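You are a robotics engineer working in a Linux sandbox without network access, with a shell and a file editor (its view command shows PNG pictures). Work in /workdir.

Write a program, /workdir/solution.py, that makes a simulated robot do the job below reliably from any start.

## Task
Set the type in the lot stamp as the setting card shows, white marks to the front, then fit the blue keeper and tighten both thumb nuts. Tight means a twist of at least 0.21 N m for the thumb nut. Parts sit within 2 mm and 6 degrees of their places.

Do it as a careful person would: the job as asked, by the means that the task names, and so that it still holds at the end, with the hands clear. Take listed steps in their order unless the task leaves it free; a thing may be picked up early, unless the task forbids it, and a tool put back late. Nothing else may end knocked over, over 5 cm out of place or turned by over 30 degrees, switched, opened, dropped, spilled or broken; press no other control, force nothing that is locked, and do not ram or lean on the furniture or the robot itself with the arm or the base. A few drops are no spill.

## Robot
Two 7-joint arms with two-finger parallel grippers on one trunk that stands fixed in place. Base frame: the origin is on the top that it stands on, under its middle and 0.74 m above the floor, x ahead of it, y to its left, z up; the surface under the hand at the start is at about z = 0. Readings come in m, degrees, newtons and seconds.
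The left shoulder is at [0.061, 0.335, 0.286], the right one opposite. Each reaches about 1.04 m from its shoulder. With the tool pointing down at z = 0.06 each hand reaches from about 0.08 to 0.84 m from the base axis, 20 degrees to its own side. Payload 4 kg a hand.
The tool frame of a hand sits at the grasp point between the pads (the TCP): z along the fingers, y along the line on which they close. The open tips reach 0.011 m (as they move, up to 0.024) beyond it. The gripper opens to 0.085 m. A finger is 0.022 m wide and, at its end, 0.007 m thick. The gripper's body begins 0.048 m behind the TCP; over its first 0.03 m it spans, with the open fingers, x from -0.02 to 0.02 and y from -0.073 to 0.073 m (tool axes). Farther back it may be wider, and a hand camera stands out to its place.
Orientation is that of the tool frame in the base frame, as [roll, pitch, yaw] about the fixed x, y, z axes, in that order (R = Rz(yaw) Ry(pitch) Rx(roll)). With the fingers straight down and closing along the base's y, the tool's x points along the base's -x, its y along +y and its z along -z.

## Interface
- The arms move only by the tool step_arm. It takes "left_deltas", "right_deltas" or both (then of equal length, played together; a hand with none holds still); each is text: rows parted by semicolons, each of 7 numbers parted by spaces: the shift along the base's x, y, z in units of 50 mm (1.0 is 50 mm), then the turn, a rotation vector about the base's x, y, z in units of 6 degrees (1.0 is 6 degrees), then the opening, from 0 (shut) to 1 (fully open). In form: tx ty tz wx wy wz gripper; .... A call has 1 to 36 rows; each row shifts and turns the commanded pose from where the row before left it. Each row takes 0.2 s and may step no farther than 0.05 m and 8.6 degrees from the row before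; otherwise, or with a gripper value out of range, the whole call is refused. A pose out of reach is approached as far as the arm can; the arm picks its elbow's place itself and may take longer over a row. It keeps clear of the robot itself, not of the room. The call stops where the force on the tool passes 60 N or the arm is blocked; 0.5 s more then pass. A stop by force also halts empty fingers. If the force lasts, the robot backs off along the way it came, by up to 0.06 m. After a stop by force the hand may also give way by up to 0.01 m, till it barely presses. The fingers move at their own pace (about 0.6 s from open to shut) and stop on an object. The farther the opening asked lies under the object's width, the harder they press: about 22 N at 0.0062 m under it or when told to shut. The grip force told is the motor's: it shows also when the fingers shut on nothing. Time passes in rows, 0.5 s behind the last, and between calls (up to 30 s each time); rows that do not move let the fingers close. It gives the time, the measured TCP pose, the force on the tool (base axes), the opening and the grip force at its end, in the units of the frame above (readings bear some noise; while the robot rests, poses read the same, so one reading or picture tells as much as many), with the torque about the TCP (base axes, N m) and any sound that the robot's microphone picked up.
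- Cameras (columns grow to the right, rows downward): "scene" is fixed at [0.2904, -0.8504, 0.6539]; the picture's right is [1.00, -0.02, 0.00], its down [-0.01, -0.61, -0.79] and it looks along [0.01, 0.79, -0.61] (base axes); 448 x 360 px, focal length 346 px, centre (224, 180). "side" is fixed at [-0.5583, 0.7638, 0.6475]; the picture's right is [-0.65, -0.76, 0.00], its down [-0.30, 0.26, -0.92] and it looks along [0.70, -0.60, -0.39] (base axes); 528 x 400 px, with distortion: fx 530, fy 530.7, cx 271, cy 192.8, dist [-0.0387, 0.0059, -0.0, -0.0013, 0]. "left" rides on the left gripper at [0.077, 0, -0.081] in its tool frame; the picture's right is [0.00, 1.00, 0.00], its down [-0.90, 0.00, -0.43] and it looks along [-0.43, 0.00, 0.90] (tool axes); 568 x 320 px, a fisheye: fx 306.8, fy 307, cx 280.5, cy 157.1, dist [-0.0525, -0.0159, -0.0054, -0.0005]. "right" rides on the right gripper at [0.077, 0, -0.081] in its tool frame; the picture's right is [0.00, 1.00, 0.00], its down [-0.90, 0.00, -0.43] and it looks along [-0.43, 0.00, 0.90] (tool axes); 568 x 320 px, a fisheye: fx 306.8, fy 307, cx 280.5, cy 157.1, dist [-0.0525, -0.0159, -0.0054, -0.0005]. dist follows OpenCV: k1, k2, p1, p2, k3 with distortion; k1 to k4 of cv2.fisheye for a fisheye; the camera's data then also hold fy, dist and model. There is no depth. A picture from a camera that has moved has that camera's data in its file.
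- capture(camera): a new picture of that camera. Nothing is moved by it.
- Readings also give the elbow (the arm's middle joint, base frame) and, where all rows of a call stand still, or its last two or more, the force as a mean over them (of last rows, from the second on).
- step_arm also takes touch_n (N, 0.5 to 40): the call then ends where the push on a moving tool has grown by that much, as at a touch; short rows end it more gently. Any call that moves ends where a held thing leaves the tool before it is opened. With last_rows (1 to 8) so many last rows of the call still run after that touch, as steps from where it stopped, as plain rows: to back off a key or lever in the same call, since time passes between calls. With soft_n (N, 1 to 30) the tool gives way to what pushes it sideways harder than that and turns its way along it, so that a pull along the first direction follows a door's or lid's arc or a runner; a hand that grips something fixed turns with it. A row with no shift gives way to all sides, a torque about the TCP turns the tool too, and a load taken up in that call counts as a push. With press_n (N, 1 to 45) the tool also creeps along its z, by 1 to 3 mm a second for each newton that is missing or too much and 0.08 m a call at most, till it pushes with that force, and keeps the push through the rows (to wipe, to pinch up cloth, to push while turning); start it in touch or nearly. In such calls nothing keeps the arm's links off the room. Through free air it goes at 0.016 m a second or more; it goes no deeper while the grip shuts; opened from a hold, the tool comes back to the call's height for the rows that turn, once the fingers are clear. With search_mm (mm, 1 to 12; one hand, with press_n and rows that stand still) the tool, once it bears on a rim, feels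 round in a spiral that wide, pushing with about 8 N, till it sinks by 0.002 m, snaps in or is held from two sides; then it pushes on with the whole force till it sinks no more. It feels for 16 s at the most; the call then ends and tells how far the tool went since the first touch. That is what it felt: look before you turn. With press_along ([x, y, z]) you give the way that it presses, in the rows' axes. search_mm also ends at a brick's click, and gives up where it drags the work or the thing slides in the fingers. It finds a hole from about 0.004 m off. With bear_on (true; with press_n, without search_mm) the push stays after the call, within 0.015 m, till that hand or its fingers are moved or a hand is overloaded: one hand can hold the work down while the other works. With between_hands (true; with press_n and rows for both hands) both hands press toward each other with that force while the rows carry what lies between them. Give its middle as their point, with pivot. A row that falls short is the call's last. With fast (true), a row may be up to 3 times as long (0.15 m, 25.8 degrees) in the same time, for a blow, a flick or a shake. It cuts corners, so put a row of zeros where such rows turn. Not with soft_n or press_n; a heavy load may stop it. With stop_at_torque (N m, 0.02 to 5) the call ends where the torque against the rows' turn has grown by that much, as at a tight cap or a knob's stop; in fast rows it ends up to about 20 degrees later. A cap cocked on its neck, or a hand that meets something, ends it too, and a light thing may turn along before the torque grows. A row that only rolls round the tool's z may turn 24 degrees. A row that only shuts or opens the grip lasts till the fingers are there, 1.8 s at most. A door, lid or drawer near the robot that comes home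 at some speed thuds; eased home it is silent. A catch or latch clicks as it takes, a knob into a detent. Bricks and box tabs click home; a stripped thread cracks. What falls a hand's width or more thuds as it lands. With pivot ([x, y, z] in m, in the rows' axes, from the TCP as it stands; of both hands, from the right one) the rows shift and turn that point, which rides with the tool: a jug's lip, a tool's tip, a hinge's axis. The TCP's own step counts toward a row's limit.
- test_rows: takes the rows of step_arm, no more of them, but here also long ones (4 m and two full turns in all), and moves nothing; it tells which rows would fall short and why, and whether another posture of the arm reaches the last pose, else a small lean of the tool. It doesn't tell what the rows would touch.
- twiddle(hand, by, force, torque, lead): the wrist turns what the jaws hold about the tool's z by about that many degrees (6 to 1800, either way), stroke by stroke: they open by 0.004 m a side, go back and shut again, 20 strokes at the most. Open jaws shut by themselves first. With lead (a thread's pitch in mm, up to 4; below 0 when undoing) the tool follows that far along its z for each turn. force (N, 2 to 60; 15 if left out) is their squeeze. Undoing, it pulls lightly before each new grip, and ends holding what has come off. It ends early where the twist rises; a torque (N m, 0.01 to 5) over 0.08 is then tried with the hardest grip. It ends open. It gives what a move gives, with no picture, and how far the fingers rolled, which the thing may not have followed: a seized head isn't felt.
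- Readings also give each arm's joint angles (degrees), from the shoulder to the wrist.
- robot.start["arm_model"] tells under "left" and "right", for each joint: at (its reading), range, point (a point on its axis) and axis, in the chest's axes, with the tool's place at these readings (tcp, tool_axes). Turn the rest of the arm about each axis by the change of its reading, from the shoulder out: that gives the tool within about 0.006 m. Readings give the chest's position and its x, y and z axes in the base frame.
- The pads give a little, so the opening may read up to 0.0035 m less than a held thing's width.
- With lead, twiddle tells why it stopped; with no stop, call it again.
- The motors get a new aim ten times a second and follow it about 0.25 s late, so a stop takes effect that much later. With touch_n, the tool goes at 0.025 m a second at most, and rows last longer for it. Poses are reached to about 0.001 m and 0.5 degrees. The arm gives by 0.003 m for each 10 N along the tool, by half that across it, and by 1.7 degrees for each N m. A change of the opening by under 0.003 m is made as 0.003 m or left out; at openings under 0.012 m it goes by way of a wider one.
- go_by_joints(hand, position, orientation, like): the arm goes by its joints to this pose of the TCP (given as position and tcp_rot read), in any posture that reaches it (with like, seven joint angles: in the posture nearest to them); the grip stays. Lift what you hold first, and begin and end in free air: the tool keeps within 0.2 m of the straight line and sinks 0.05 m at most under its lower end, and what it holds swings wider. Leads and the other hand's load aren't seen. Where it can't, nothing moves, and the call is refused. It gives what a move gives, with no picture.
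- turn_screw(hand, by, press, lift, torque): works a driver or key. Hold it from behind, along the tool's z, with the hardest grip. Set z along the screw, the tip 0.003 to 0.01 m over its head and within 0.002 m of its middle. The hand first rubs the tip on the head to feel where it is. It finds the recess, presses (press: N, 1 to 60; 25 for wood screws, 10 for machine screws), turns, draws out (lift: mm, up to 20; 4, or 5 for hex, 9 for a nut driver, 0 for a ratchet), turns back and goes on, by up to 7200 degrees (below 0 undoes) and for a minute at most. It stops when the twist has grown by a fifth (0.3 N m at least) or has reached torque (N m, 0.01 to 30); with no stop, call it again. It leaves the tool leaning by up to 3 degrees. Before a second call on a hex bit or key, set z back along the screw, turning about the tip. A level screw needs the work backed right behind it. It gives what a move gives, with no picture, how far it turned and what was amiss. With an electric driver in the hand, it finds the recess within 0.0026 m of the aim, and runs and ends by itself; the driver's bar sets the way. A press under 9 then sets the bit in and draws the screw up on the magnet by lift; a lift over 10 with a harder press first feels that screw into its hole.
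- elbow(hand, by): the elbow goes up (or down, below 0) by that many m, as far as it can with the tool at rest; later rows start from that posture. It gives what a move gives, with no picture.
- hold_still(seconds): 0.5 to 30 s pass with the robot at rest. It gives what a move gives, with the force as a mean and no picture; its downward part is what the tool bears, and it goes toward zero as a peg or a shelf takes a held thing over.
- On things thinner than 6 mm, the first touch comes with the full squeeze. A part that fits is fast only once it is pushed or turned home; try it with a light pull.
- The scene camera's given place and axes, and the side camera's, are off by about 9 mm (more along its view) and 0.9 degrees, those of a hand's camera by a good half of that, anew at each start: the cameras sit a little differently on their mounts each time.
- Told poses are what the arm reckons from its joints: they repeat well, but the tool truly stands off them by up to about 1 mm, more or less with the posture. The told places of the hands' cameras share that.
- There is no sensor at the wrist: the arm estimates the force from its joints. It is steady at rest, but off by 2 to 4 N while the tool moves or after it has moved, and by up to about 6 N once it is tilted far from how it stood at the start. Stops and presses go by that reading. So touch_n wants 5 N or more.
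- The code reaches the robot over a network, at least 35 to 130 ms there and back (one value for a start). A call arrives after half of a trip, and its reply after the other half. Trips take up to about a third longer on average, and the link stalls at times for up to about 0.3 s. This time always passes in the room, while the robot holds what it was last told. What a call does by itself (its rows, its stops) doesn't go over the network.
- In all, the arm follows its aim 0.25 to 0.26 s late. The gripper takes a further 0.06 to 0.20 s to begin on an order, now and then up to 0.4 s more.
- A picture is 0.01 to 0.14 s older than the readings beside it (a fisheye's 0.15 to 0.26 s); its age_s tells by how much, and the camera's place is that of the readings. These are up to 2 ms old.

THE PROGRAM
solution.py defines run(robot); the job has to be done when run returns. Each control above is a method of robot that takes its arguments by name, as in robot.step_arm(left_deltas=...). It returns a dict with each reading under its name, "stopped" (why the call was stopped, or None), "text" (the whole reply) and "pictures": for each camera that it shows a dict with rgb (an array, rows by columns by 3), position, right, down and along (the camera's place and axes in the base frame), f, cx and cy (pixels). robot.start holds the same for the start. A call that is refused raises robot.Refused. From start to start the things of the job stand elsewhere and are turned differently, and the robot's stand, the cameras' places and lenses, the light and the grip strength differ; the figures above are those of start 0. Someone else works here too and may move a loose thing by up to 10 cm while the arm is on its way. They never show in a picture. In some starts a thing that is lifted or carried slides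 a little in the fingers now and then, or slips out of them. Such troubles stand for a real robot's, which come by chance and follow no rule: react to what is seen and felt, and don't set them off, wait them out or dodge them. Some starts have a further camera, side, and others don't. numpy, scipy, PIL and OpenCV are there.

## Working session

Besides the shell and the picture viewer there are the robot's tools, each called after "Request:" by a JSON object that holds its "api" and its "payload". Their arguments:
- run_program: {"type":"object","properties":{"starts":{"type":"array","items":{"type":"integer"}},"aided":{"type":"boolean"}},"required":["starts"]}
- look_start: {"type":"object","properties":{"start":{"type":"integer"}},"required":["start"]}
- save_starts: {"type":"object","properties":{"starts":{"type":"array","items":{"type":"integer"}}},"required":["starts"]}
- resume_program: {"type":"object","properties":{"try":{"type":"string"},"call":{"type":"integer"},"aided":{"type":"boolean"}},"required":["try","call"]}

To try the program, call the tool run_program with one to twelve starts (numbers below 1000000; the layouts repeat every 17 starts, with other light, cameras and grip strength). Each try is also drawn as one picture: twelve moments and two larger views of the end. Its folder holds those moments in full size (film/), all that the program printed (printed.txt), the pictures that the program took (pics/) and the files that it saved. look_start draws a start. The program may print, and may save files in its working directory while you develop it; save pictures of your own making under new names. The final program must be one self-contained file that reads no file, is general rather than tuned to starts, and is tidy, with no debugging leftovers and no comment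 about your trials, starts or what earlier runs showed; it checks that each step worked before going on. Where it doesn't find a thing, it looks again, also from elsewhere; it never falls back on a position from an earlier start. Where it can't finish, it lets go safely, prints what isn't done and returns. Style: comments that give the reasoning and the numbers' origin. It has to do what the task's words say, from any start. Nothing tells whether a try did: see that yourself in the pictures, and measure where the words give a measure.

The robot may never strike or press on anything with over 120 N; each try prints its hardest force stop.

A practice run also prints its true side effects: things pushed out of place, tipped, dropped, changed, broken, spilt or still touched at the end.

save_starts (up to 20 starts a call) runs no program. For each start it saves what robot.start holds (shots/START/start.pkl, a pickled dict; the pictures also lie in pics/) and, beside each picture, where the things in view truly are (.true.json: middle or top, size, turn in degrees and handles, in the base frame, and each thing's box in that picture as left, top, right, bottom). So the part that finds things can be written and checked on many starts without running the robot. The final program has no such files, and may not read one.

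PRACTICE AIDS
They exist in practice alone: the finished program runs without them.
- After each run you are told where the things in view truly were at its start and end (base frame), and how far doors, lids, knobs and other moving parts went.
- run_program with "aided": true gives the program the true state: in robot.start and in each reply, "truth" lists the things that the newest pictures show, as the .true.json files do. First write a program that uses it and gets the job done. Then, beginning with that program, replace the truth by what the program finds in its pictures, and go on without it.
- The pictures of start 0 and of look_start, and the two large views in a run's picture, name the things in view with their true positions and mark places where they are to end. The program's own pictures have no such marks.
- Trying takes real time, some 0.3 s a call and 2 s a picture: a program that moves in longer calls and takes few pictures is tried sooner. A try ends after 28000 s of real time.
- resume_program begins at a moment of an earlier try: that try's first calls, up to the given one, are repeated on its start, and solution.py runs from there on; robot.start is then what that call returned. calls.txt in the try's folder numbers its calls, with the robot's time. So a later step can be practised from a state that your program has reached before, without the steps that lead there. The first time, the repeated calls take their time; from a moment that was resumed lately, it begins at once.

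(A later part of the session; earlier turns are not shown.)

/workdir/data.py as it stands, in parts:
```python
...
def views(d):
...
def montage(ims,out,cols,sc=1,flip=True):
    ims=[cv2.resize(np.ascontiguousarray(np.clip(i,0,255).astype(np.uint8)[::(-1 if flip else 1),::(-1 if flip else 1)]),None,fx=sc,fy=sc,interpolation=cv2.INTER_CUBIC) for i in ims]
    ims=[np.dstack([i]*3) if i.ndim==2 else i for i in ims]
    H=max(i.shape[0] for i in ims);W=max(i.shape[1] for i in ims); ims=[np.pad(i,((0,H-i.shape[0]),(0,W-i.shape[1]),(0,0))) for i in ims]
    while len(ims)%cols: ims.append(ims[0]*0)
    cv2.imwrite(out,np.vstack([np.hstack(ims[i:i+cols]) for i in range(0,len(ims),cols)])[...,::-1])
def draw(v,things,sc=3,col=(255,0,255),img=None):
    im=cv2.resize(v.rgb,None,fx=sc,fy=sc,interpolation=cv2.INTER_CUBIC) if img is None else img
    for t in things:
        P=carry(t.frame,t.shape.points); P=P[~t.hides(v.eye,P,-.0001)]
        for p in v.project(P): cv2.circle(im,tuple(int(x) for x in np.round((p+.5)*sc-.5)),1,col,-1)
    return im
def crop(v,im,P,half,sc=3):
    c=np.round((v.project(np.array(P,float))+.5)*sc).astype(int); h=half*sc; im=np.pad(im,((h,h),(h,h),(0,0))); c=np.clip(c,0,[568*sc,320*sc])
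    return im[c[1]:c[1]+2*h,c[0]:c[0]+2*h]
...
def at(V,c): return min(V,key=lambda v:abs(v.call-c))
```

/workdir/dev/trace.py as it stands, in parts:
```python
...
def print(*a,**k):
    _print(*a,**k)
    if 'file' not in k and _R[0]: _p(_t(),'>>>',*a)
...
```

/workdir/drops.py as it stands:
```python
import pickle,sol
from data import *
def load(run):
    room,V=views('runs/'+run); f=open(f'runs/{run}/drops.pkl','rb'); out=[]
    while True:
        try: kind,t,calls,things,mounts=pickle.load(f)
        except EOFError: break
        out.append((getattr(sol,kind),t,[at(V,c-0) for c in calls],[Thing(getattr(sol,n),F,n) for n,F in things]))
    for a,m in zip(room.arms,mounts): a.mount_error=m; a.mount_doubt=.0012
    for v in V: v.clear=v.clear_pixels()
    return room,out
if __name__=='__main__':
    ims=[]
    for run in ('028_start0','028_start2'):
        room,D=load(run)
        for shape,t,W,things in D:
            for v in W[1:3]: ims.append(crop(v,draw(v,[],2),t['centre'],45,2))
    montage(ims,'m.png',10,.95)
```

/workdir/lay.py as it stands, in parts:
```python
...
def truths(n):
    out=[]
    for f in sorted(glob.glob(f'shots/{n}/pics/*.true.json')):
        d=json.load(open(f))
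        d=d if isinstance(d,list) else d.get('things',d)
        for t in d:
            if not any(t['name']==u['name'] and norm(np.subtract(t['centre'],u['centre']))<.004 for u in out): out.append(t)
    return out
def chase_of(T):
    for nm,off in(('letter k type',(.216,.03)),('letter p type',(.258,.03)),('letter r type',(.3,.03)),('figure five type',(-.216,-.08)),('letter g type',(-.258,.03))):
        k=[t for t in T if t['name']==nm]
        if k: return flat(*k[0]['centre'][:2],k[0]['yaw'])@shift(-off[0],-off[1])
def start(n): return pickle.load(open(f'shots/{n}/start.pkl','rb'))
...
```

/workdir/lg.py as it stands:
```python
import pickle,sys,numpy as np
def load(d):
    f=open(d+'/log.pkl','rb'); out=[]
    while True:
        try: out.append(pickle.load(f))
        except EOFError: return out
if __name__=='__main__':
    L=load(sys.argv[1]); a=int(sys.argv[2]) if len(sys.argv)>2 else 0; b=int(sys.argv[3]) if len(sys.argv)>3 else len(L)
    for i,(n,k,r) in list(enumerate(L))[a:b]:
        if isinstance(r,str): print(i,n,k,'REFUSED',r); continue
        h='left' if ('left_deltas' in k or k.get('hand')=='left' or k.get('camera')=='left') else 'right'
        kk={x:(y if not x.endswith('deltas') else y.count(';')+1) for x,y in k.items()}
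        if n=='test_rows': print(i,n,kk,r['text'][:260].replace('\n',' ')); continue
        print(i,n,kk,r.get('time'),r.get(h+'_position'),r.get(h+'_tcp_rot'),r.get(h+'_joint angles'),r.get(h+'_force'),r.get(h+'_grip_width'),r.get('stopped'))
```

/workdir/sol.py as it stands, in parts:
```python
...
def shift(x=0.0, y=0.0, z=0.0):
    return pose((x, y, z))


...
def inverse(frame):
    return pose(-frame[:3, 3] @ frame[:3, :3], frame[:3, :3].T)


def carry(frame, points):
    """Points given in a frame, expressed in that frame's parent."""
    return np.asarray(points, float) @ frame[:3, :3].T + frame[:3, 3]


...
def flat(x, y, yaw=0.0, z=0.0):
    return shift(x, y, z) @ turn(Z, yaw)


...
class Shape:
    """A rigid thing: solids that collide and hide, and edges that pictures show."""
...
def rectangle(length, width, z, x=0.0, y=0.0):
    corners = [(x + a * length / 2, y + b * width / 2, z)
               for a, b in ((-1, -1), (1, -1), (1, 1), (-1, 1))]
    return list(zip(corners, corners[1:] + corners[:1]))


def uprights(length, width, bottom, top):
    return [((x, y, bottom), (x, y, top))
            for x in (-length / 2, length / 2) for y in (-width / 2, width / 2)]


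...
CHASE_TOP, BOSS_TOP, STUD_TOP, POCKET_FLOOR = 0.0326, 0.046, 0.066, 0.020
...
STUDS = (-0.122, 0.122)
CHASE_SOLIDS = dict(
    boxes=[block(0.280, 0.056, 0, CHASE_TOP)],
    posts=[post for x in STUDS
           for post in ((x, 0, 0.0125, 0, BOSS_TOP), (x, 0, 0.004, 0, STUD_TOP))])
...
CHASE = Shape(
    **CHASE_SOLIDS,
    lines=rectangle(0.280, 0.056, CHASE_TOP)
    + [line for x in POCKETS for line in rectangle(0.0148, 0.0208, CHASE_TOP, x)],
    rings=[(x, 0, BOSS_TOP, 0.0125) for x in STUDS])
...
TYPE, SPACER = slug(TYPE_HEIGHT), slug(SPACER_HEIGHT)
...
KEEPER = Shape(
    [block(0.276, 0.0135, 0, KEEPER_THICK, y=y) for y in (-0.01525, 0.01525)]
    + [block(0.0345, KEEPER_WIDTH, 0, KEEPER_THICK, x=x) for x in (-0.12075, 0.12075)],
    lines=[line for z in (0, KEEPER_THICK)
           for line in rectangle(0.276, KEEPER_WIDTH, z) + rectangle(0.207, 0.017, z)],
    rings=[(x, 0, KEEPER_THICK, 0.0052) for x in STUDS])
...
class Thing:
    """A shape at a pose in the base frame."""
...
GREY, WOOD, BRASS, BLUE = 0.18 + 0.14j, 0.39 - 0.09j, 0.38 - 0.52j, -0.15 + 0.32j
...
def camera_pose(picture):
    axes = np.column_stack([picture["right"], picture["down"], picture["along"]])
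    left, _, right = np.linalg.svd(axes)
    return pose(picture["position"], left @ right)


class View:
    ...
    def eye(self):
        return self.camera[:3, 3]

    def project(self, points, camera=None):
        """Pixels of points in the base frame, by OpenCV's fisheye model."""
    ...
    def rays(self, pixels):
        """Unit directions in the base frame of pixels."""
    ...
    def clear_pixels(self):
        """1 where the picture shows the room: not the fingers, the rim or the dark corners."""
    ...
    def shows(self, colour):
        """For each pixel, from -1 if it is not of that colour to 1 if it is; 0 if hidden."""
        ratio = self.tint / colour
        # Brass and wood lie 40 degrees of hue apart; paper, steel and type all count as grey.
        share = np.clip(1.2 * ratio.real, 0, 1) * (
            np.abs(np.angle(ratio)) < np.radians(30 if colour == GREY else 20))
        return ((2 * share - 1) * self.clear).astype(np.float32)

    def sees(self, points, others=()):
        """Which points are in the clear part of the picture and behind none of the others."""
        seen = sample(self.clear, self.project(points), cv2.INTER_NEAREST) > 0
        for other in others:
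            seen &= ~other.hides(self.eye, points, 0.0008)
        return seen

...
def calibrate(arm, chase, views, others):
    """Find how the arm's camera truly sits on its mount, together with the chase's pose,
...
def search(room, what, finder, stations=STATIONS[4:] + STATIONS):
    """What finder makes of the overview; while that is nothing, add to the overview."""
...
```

```bash
cd /workdir && grep -n "right thumb nut" -A9 runs/030_start11/trace.txt | cut -c1-175 | sed -n 1,36p; cat > t9.py <<'E'
from data import *
import sys
ims=[]
for run,cs in (('030_start16',(258,262)),('030_start11',(179,266,274,278,553,747,750,756,785,788,795,817))):
    room,V=views('runs/'+run)
    for c in cs:
        v=at(V,c); im=v.rgb.copy(); ims.append(im[::-1,::-1].copy()); cv2.putText(ims[-1],str(v.call),(5,20),0,.6,(255,255,0),2)
montage(ims,'m.png',3,.85,False)
E
python3 t9.py
```

```text
204:1339.0 #730 next_move == the right thumb nut thumb nut left 0/0 
205-1351.2 #736 confirm True (115.3 -203.9 0.0|94.6 0.0) sup 0.86 like 1.00
206-1355.3 #740 confirm True (116.0 -204.3 0.0|94.6 0.0) sup 0.86 like 1.00
207-1364.8 #747 sight (126.6 -0.8 93.4|0.2 0.3) hold (0.0 -0.0 -31.8|-0.0 -0.3 -0.0) sup 0.87 0.87 0.87 0.95 like 1.00 chase (375.0, -124.0, -90.1)
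208-1367.3 #750 sight (123.7 -0.4 70.1|0.2 0.3) hold (1.6 -0.1 -31.8|0.0 -0.3 -0.0) sup 0.63 like 1.00 chase (375.0, -124.0, -90.1)
209-1375.5 #752 wiggle 0.0014 (123.6 0.4 68.8|-0.3 0.4)
210-1377.4 #755 sight (123.6 0.5 68.8|0.2 0.2) hold (1.8 -0.0 -31.8|0.0 -0.4 0.0) sup 0.68 like 1.00 chase (375.0, -124.0, -90.1)
211-1385.6 #757 wiggle 0.0028 (121.8 -0.6 67.5|-0.3 0.0)
212-1385.6 #757 insert TROUBLE the thumb nut does not go into its place
213:1385.6 #757 >>> Trying again for the right thumb nut: the thumb nut does not go into its place.
214-1399.0 #765 stand 
215-1401.0 #766 free_hand 
216-1404.4 #770 confirm True (-0.3 -100.2 0.0|0.0 0.0) sup 1.00 like 1.00
217:1404.4 #770 next_move == the right thumb nut thumb nut left 0/0 
218-1407.3 #774 confirm True (-0.2 -100.2 0.0|0.0 0.0) sup 1.00 like 1.00
219-1411.5 #778 confirm True (-0.7 -100.5 0.0|-1.5 0.0) sup 1.00 like 1.00
220-1420.5 #785 sight (121.4 -0.4 94.0|0.1 0.2) hold (0.3 -0.1 -31.0|0.0 -0.2 0.0) sup 0.86 0.86 0.86 1.00 like 1.00 chase (375.0, -124.5, -90.08)
221-1423.0 #788 sight (122.0 -0.4 70.5|0.1 0.3) hold (0.4 -0.1 -31.0|0.0 -0.3 0.0) sup 0.98 like 1.00 chase (375.0, -124.5, -90.08)
222-1431.3 #790 wiggle 0.0014 (123.4 1.1 66.0|-0.4 0.4)
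223-1434.3 #794 sight (121.5 -0.0 69.0|0.1 0.2) hold (0.4 -0.1 -31.0|-0.0 -0.5 0.0) sup 0.95 like 1.00 chase (375.0, -124.5, -90.08)
224-1442.6 #796 wiggle 0.0028 (127.7 -0.0 61.7|-0.1 0.8)
225-1444.0 #797 insert (127.7 -0.0 61.7|-0.1 0.8) F [0.4, 1.0, 2.5]
226-1506.5 #798 call left twiddle (900, 0.3, 860.0, [0.3751, -0.2524, 0.0911]) 
--
238:1660.5 #817 >>> Trying again for the right thumb nut: the thumb nut is not in its seat.
239-1662.1 #818 free_hand 
240-1665.9 #822 confirm False (122.0 0.0 54.0|0.0 0.0) sup 0.28 like 
241-1669.8 #826 confirm False (-0.8 -100.2 0.0|-0.0 0.0) sup 0.00 like 
242-1673.9 #830 look_down [0.12 0.   0.  ]
243-1679.6 #834 look_down [0.   0.12 0.  ]
244-1690.7 #842 recognise NUT n=2 0.32 (136.4 12.6 14.0|-119.5 90.0)
245-1708.3 #851 recognise NUT n=3 0.26 (123.5 -24.7 14.0|120.0 90.0)
246-1714.3 #855 recognise NUT n=4 0.36 (139.1 5.7 14.0|-61.9 90.0)
247-1721.4 #859 look_down [-0.25 -0.08  0.  ]
--
276:1993.0 #1013 >>> Stopped, because cannot find the thumb nut again. Not done: the right thumb nut.
```

View /workdir/m.png

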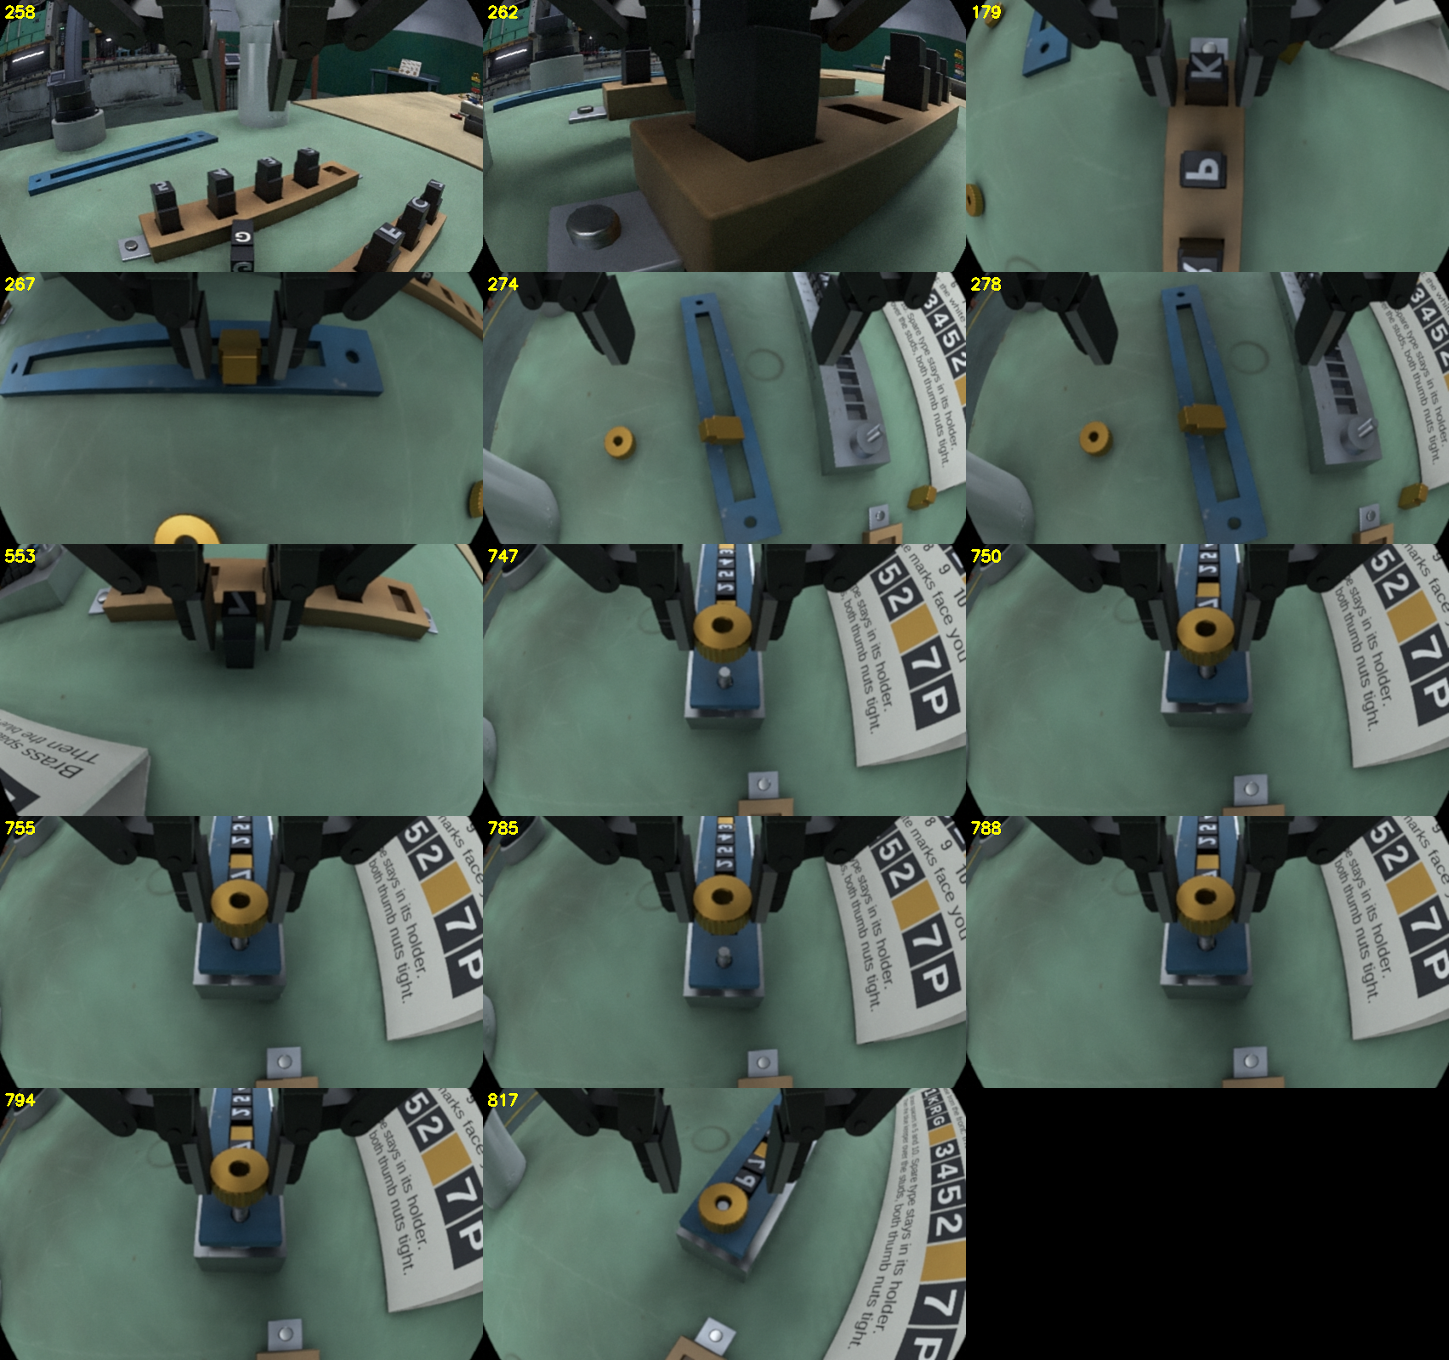

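```bash
cd /workdir && cat >> data.py <<'E'
def recal(run):
    """views of a full-job run, with the cameras calibrated as in the run"""
    room,V=views('runs/'+run); n=int(run.split('start')[1])%17; C=lay.chase_of(lay.truths(n)); F=None
    for l in open(f'runs/{run}/trace.txt'):
        if ' calibrate ' not in l: continue
        c,name,k=int(l.split('#')[1].split()[0]),l.split()[3],int(l.split('n=')[1].split()[0])
        a=[x for x in room.arms if x.name==name][0]; W=[v for v in V if v.arm is a and v.call<=c+1][-k:]
        G,sup=calibrate(a,C,W,[]); a.mount_doubt=.0012; F=G if F is None else F
    for v in V: v.clear=v.clear_pixels()
    room.chase=Thing(CHASE,F); return room,V,F
E
cat > t9.py <<'E'
from data import *
ims=[]
ALL=Shape(**CHASE_SOLIDS,lines=rectangle(.28,.056,CHASE_TOP)+rectangle(.28,.056,0)+uprights(.28,.056,0,CHASE_TOP),rings=[(x,0,*r) for x in STUDS for r in((STUD_TOP,.004),)],spacing=.002)
for run,c,x in (('030_start11',747,.122),('030_start11',750,.122),('029_start8',468,-.122),('029_start5',509,-.122),('029_start5',550,.122),('029_start8',509,.122)):
    room,V,F=recal(run); v=at(V,c); K=Thing(KEEPER,F@shift(z=BOSS_TOP))
    P=carry(F,(x+.008,0,.05))
    ims.append(crop(v,draw(v,[],4),P,45,4)); ims.append(crop(v,draw(v,[Thing(ALL,F)],4,img=draw(v,[K],4,(0,255,255))),P,45,4))
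montage(ims,'m.png',4,1)
E
python3 t9.py
```

```text
(no output)
```

View /workdir/m.png

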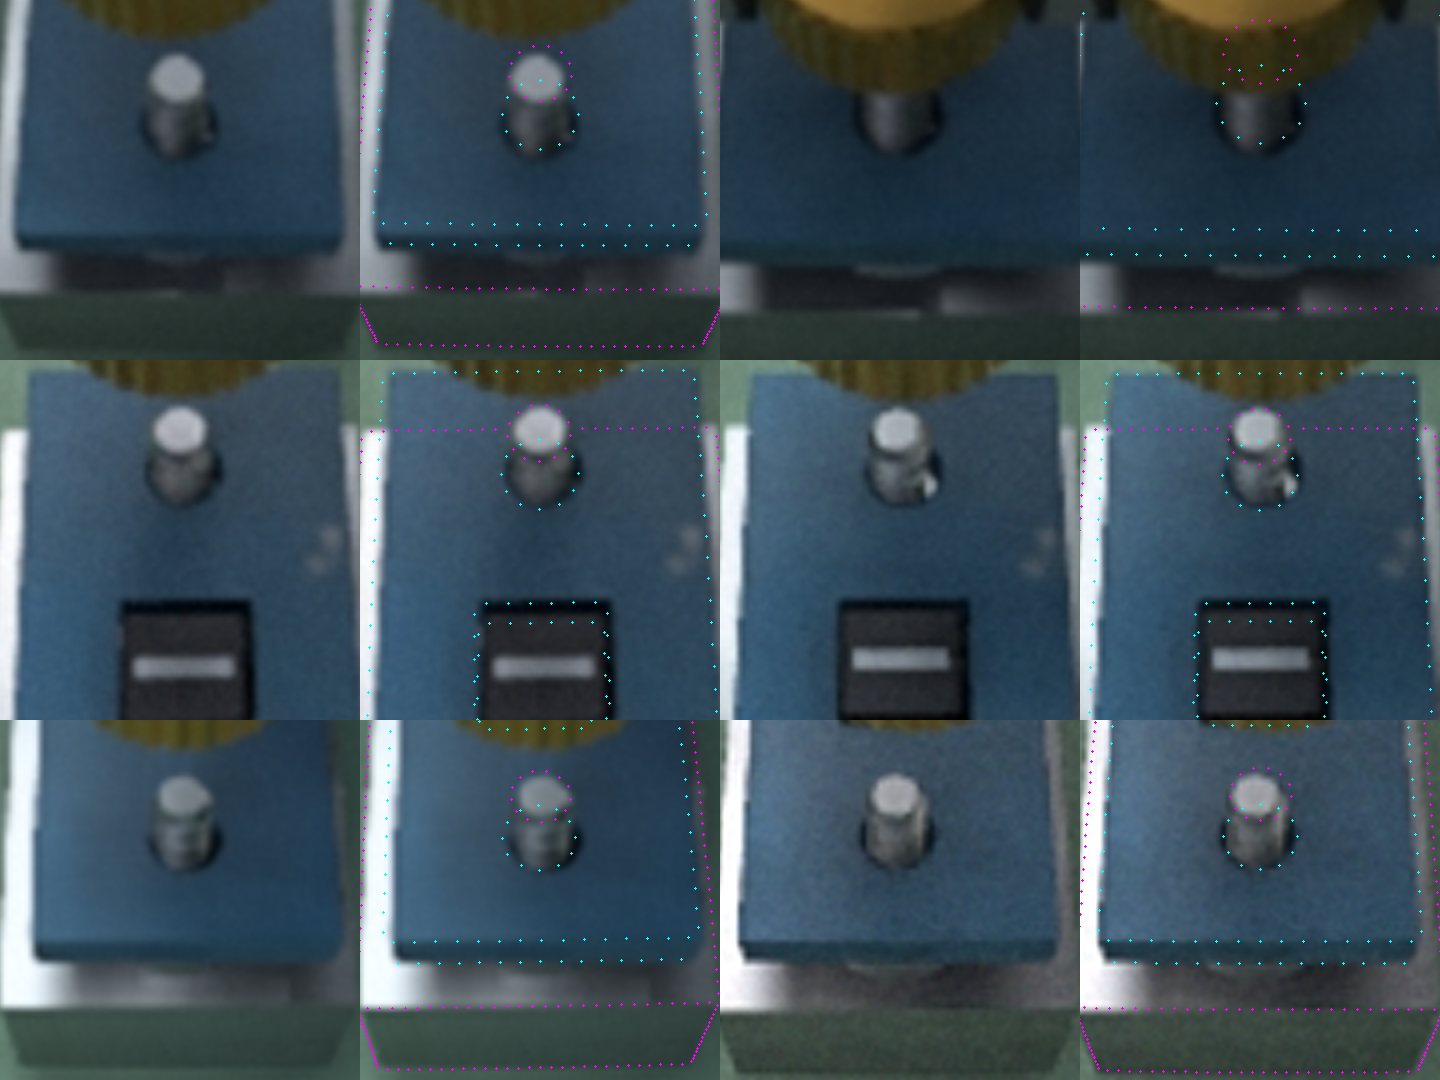

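```bash
cd /workdir && cat > t10.py <<'E'
import glob,re,sys
for f in sorted(glob.glob('runs/0[23]*/trace.txt')):
    L=open(f).read().split('\n'); out=[]; H=[]
    for l in L:
        if 'next_move' in l: H=[]; name=l.split('==')[-1][:22]
        m=re.search(r'sight .* hold \((\S+) (\S+) (\S+)\|(\S+) (\S+) (\S+)\) sup (.*) like (\S+)',l)
        if m: H.append((l.split()[1] if l.split()[1][0]=='#' else l.split()[0],float(m[1]),float(m[3]),float(m[5]),m[7].split()[-1],m[8]))
        m=re.search(r'insert \((\S+) (\S+) (\S+)\|',l)
        if m:
            z=float(m[3]); r=min((20,46,62),key=lambda a:abs(a-z)); dx=H[-1][1]-H[0][1]
            out.append('%.1f'%(z-r))
            if abs(z-r)>.9 or abs(dx)>.7 or min(float(h[4]) for h in H)<.6 or abs(H[-1][3]-H[0][3])>1: print('    ',name,z,H)
    print(f[5:16],' '.join(out))
E
python3 t10.py
```

```text
026_start2/ -0.3 0.3 0.2 0.1 -0.5 -0.2 -0.2 0.1 -0.1 0.0 -0.4 0.1
026_start3/ 
027_start0/ 
027_start1/ 
027_start2/ 
027_start3/ 
      pocket 2 piece of typ 19.9 [('#165', -2.8, -38.8, -0.5, '0.71', '0.79'), ('#168', -3.1, -38.8, -0.3, '0.54', '0.85')]
028_start0/ 0.0 -0.1
      pocket 2 piece of typ 20.0 [('#145', -2.9, -38.2, 0.1, '0.66', '0.82'), ('#148', -2.9, -38.2, 0.2, '0.59', '0.89')]
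028_start2/ 0.0 0.0
      pocket 7 piece of typ 20.3 [('#289', -3.3, -39.0, -0.4, '0.87', '0.71'), ('#292', -4.0, -39.0, -0.1, '0.93', '0.74')]
029_start5/ 0.6 -0.2 0.1 0.3 0.1 0.3 0.3 0.3 0.1 0.0 0.1 0.0 0.4 -0.6 -0.6
      pocket 2 piece of typ 20.3 [('#158', -6.6, -39.9, 8.5, '0.44', '0.78'), ('#161', -6.1, -39.9, 8.5, '0.21', '0.84')]
      pocket 3 piece of typ 20.1 [('#183', -9.9, -39.4, 16.4, '0.80', '0.68'), ('#186', -9.9, -39.4, 16.4, '0.58', '0.73')]
      pocket 4 piece of typ 20.1 [('#206', -2.7, -39.0, 0.1, '0.53', '0.70'), ('#209', -2.7, -39.0, 0.1, '0.69', '0.88')]
      pocket 12 piece of ty 20.2 [('#394', -6.5, -39.0, 8.5, '0.63', '0.76'), ('#397', -6.6, -39.0, 8.3, '0.56', '0.86')]
029_start6/ 0.2 0.3 0.1 0.1 0.0 0.3 -0.4 0.4 0.4 -0.2 0.3 0.2 0.4
029_start7/ 
      pocket 2 piece of typ 19.8 [('#162', -3.3, -38.7, 0.1, '0.55', '0.81'), ('#165', -3.9, -38.7, -0.2, '0.72', '0.89')]
      pocket 3 piece of typ 20.0 [('#185', -8.1, -39.5, 8.0, '0.76', '0.79'), ('#188', -7.1, -39.5, 7.5, '0.72', '0.86')]
      pocket 7 piece of typ 20.1 [('#281', -3.4, -39.1, -0.2, '0.59', '0.68'), ('#284', -4.2, -39.1, -0.3, '0.53', '0.72')]
029_start8/ -0.3 -0.2 0.0 0.1 0.1 0.6 0.1 0.4 0.3 0.3 -0.3 0.1 0.4 -0.1 -0.6
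      pocket 4 piece of typ 19.9 [('#275', -3.4, -38.9, 0.3, '0.58', '0.80'), ('#278', -3.5, -38.9, 0.6, '0.78', '0.87')]
      pocket 8 piece of typ 21.5 [('#394', -1.8, -38.4, -0.2, '0.69', '0.83'), ('#397', -1.7, -38.4, 0.2, '0.78', '0.89')]
      pocket 12 piece of ty 20.0 [('#496', -1.9, -38.9, 0.1, '0.54', '0.82'), ('#499', -1.9, -38.9, 0.0, '0.65', '0.82')]
030_start1/ -0.3 0.0 0.1 -0.1 0.1 0.0 0.0 1.5 0.0 0.1 0.2 0.0
030_start10 
      pocket 1 piece of typ 20.4 [('#161', -1.1, -41.3, -7.5, '0.83', '0.79'), ('#164', -0.9, -41.3, -7.6, '0.57', '0.83')]
      pocket 2 piece of typ 20.8 [('#199', -10.7, -39.8, 16.2, '0.66', '0.73'), ('#202', -10.4, -39.7, 16.3, '0.54', '0.76')]
      pocket 3 piece of typ 19.9 [('#224', -2.9, -39.4, -0.2, '0.67', '0.80'), ('#227', -3.6, -39.4, 0.1, '0.81', '0.87')]
030_start11 0.4 0.8 -0.1 -0.3 0.1 0.4 0.4 0.2 0.5 -0.1 0.1 -0.1 0.6 -0.7 -0.3
030_start16 -0.1 0.2 0.1
```

```bash
cd /workdir
cat > t9.py <<'E'
from data import *
room,V,F=recal('030_start10')
ims=[]
S=[Thing(SPACER,F@flat(.351,-.0665,-176.4)),room.trunk]
tr=Shape(posts=[(0,0,.052,0,.1)],rings=[(0,0,0,.052),(0,0,.045,.052),(0,0,.1,.052),(0,0,.1,.035),(0,0,.2,.035)],lines=rectangle(.1,.21,.045)+rectangle(.1,.21,.115)+uprights(.1,.21,.045,.115))
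for c in (82,86,90,94,99,103):
    v=at(V,c); ims.append(draw(v,[S[0],Thing(tr,np.eye(4))],1))
p=room.robot.start['pictures']
ims+=[np.array(p[k]['rgb'])[::-1,::-1] for k in p if k in('scene','side')]
montage(ims,'m.png',3,.9)
E
python3 t9.py
```

```text
(no output)
```

View /workdir/m.png

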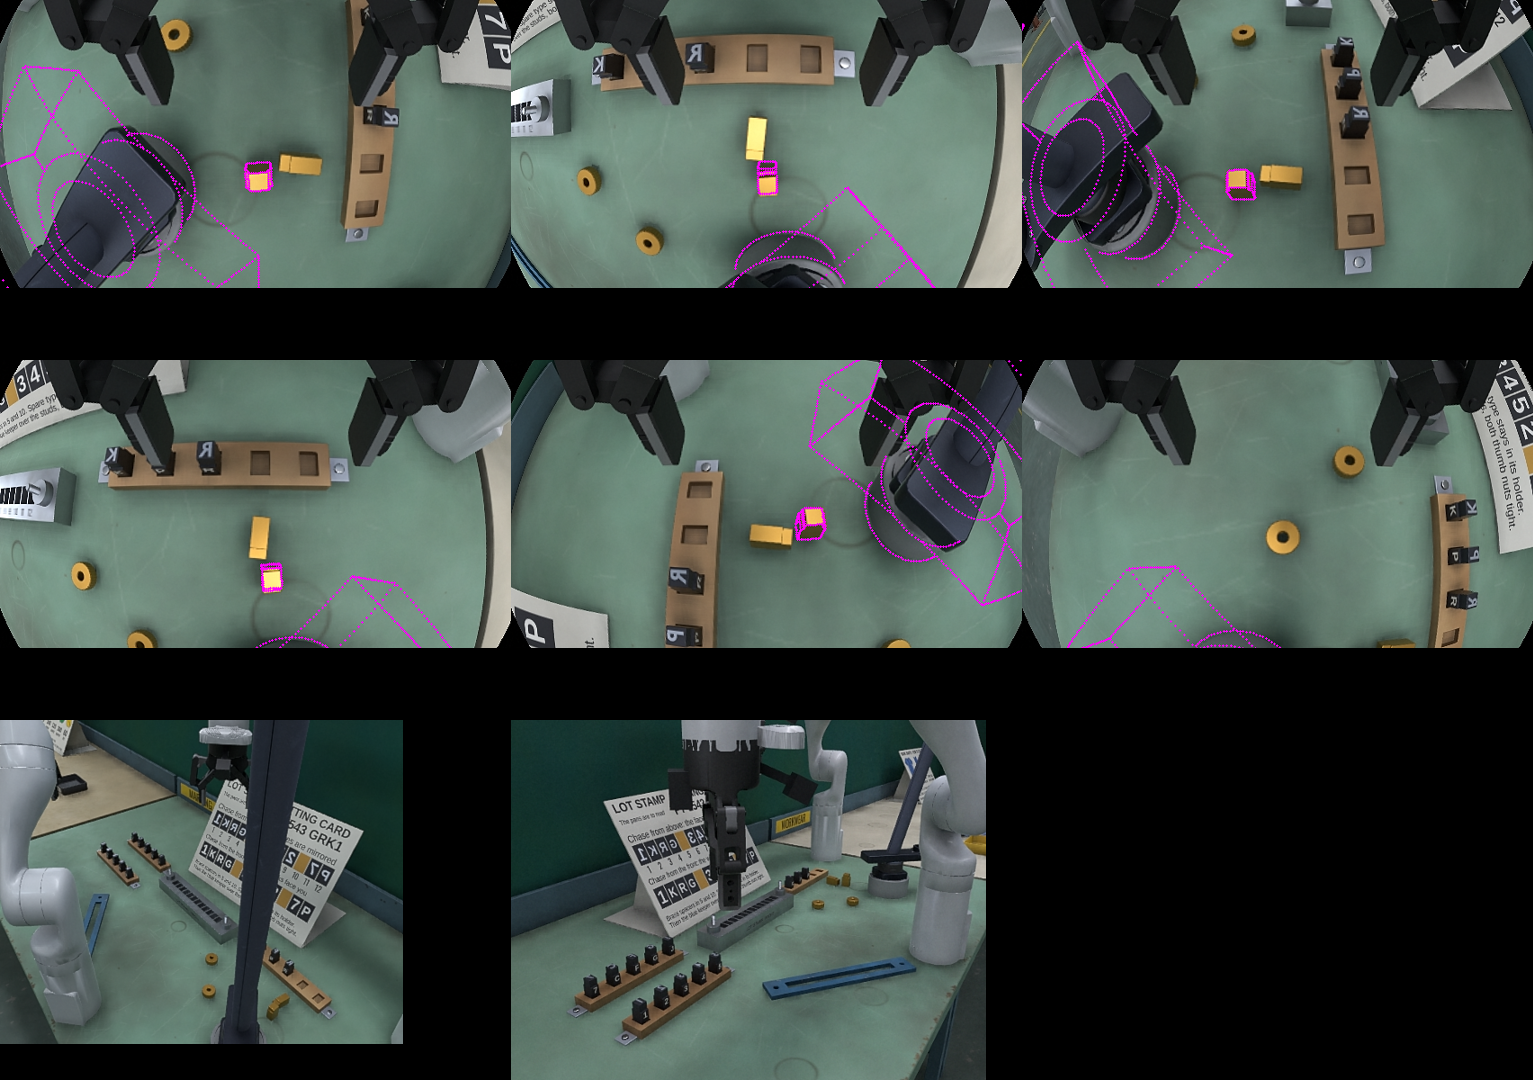

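```bash
cd /workdir && cat > t9.py <<'E'
from data import *
import pickle,sys
def shp(spec):
    L=[];R=[]
    for x0,x1,w,z0,z1 in spec: L+=rectangle(x1-x0,w,z0,(x0+x1)/2)+rectangle(x1-x0,w,z1,(x0+x1)/2)+[((x,y,z0),(x,y,z1)) for x in(x0,x1) for y in(-w/2,w/2)]
    return Thing(Shape(posts=[(0,0,.001,0,.001)],rings=[(0,0,0,.047),(0,0,.04,.047)],lines=L,spacing=.005),np.eye(4))
tr=shp([(-.035,.085,.055,.075,.092),(-.04,.04,.08,.045,.062)])
ims=[]
room,V,F=recal('030_start10')
for c in (82,90,99): v=at(V,c); ims.append(crop(v,draw(v,[tr],2),(0.01,0,.06),115,2))
for run in ('030_start1','030_start16','029_start8'):
    room,V,F=recal(run)
    W=sorted(V,key=lambda v:norm(v.eye-(0,0,.1))+(not v.sees(np.array([[0,0,.06],[.05,0,.09]])).all()))[:1]
    for v in W: ims.append(crop(v,draw(v,[tr],2),(0.01,0,.06),115,2))
for n in (10,0,1):
    p=pickle.load(open(f'shots/{n}/start.pkl','rb'))['pictures']
    k='side' if n==10 else 'scene'; q=p[k]; Cm=camera_pose(q); im=cv2.resize(np.array(q['rgb']),None,fx=3,fy=3,interpolation=cv2.INTER_CUBIC)
    pr=lambda P:(lambda L:(L[...,:2]/L[...,2:]*q['f']+(q['cx'],q['cy'])+.5)*3)(carry(inverse(Cm),P))
    for u in pr(tr.shape.points): cv2.circle(im,tuple(int(x) for x in u),1,(255,0,255),-1)
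    c=pr(np.array([0,0,.1])).astype(int); im=np.pad(im,((230,230),(230,230),(0,0))); ims.append(im[c[1]:c[1]+460,c[0]:c[0]+460][::-1,::-1])
montage(ims,'m.png',3,1)
E
python3 t9.py
```

```text
(no output)
```

View /workdir/m.png

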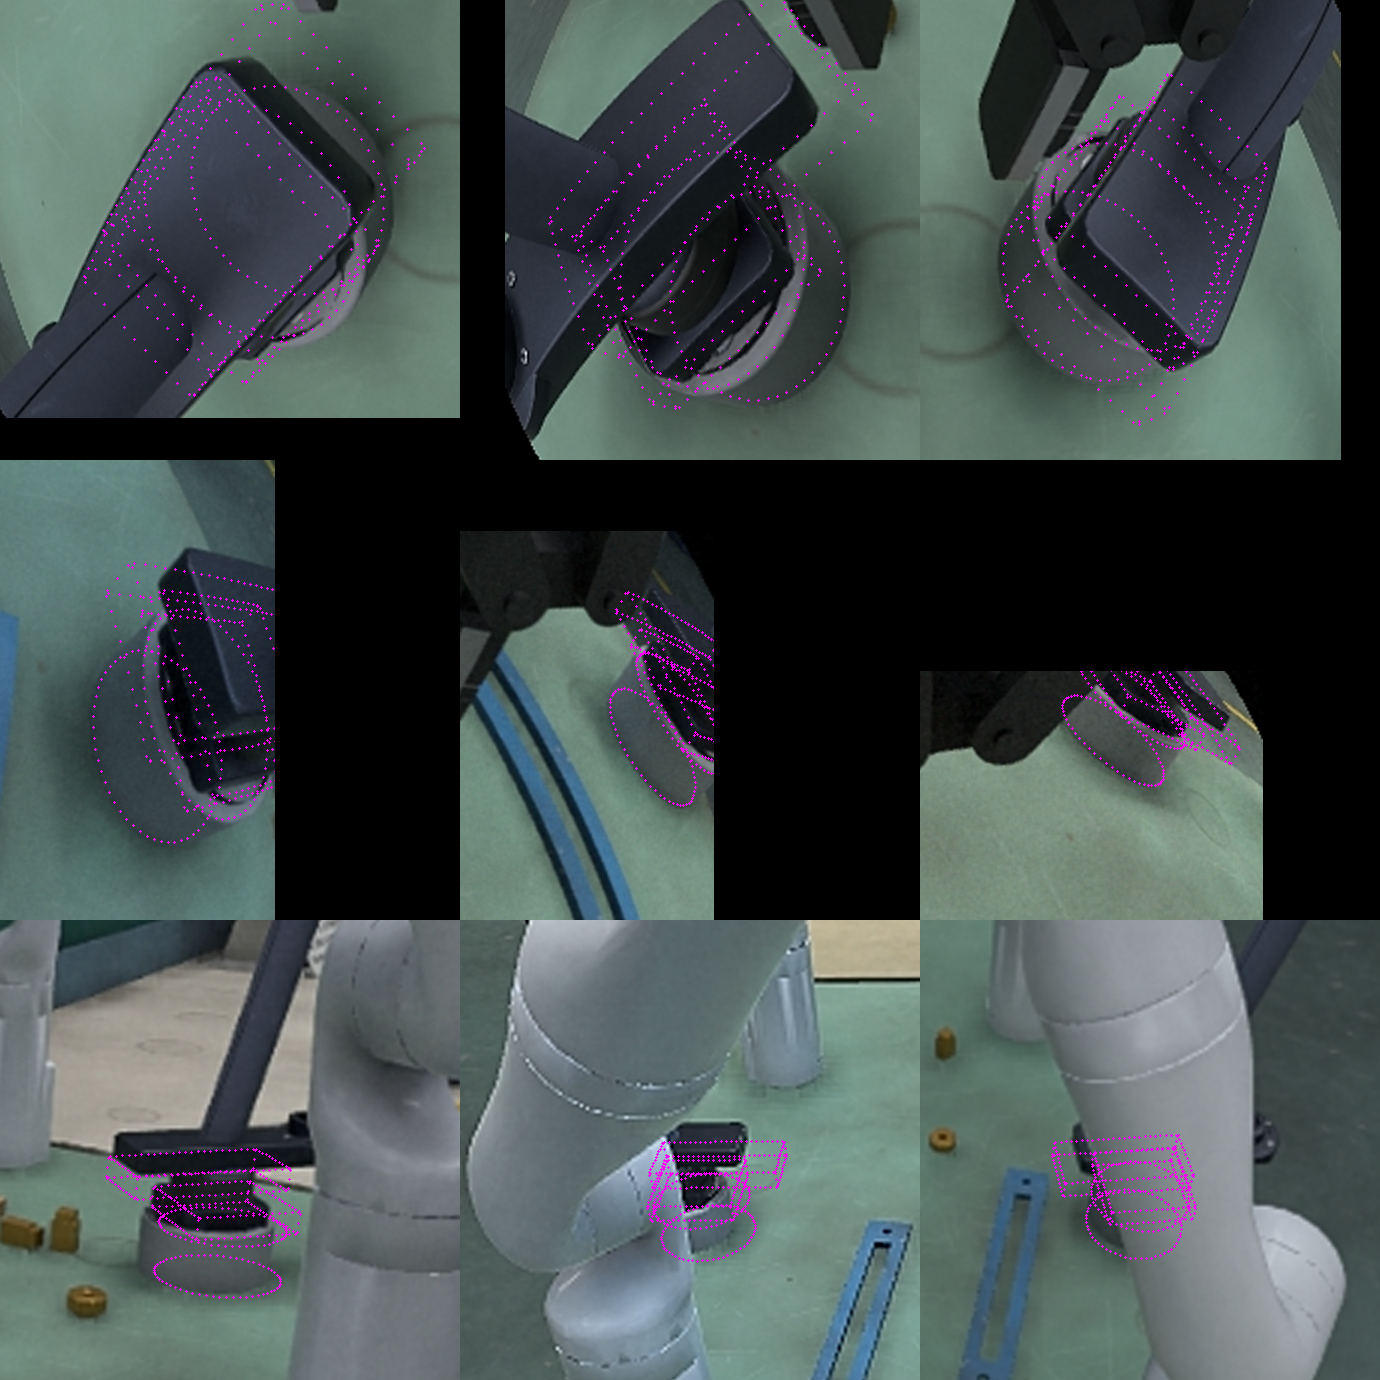

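```bash
cd /workdir && cat > t9.py <<'E'
from data import *
room,V,F=recal('030_start10')
def ray(c,col,x,y):
    v=at(V,c); ctr=np.clip(np.round((v.project(np.array((0.01,0,.06)))+.5)*2),0,[1136,640]); x-=col*460
    p=(ctr-230+np.array([459-x,459-y])+.5)/2-.5; return v.eye,v.rays(p)
def tri(*R):
    A=sum(np.eye(3)-np.outer(d,d) for e,d in R); b=sum((np.eye(3)-np.outer(d,d))@e for e,d in R); P=np.linalg.solve(A,b); return P.round(3),[round(norm(np.cross(P-e,d)),4) for e,d in R]
print(tri(ray(82,0,350,205),ray(90,1,790,78),ray(99,2,1090,228)))
print(tri(ray(82,0,213,65),ray(99,2,1205,350)))
print(tri(ray(82,0,375,185),ray(90,1,818,112),ray(99,2,1060,255)))
print('mast foot',tri(ray(82,0,157,275),ray(99,2,1228,165)))
E
python3 t9.py
```

```text
(array([ 0.072, -0.023,  0.107]), [np.float64(0.0013), np.float64(0.0005), np.float64(0.001)])
(array([0.07 , 0.024, 0.104]), [np.float64(0.0006), np.float64(0.0006)])
(array([ 0.072, -0.024,  0.091]), [np.float64(0.0012), np.float64(0.0004), np.float64(0.0012)])
mast foot (array([0.027, 0.001, 0.122]), [np.float64(0.0011), np.float64(0.0011)])
```

```bash
cd /workdir && cat > t11.py <<'E'
from drops import *
def ev(v):
    g=v.shows(GREY)
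    return np.maximum(np.minimum(g,np.clip((-.3-v.light)/.12,-1,1)),np.clip((-1.05-v.light)/.25,-1,1))*v.clear
ims=[]
for run in ('028_start0','028_start2'):
    room,D=load(run)
    for shape,t,W,things in D:
        P=carry(inverse(lay.chase_of(lay.truths(int(run[-1])))),t['centre']); print(run,t['name'],(P*1000).round(),t['tilt'],len(W))
        if 'type' not in t['name']: continue
        for v in W[1:3]:
            ims.append(crop(v,draw(v,[],2),t['centre'],42,2)); ims.append(crop(v,cv2.resize(np.dstack([(ev(v)+1)*127]*3),None,fx=2,fy=2),t['centre'],42,2))
montage(ims,'m.png',8,1)
E
python3 t11.py
```

```text
028_start0 letter r type [33. 71.  7.] 90 5
028_start0 letter g type [17. 19. 52.] 0 5
028_start0 brass spacer [85.  8. 40.] 90 5
028_start0 figure three type [106.  82.   7.] 90 5
028_start0 figure four type [-170.  -59.   11.] 90 5
028_start0 figure five type [-302. -111.   18.] 135 5
028_start0 figure two type [331.  35.  35.] 0 5
028_start0 brass spacer [558.  -8.   7.] 90 5
028_start0 letter p type [160.  43.  10.] 90 5
028_start2 letter r type [-28.  -5.  40.] 90 5
028_start2 letter g type [61. 54.  7.] 90 5
028_start2 brass spacer [ 61. -21.  50.] 0 5
028_start2 figure three type [ 75. -23.  52.] 0 5
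028_start2 figure four type [-155.   -2.   10.] 90 5
028_start2 figure five type [-330.  -29.    7.] 90 5
028_start2 figure two type [312.  17.  35.] 0 5
028_start2 brass spacer [-100. -118.    7.] 90 5
028_start2 figure seven type [-197.  -35.   19.] 0 5
028_start2 letter p type [232. -11.   7.] 90 5
```

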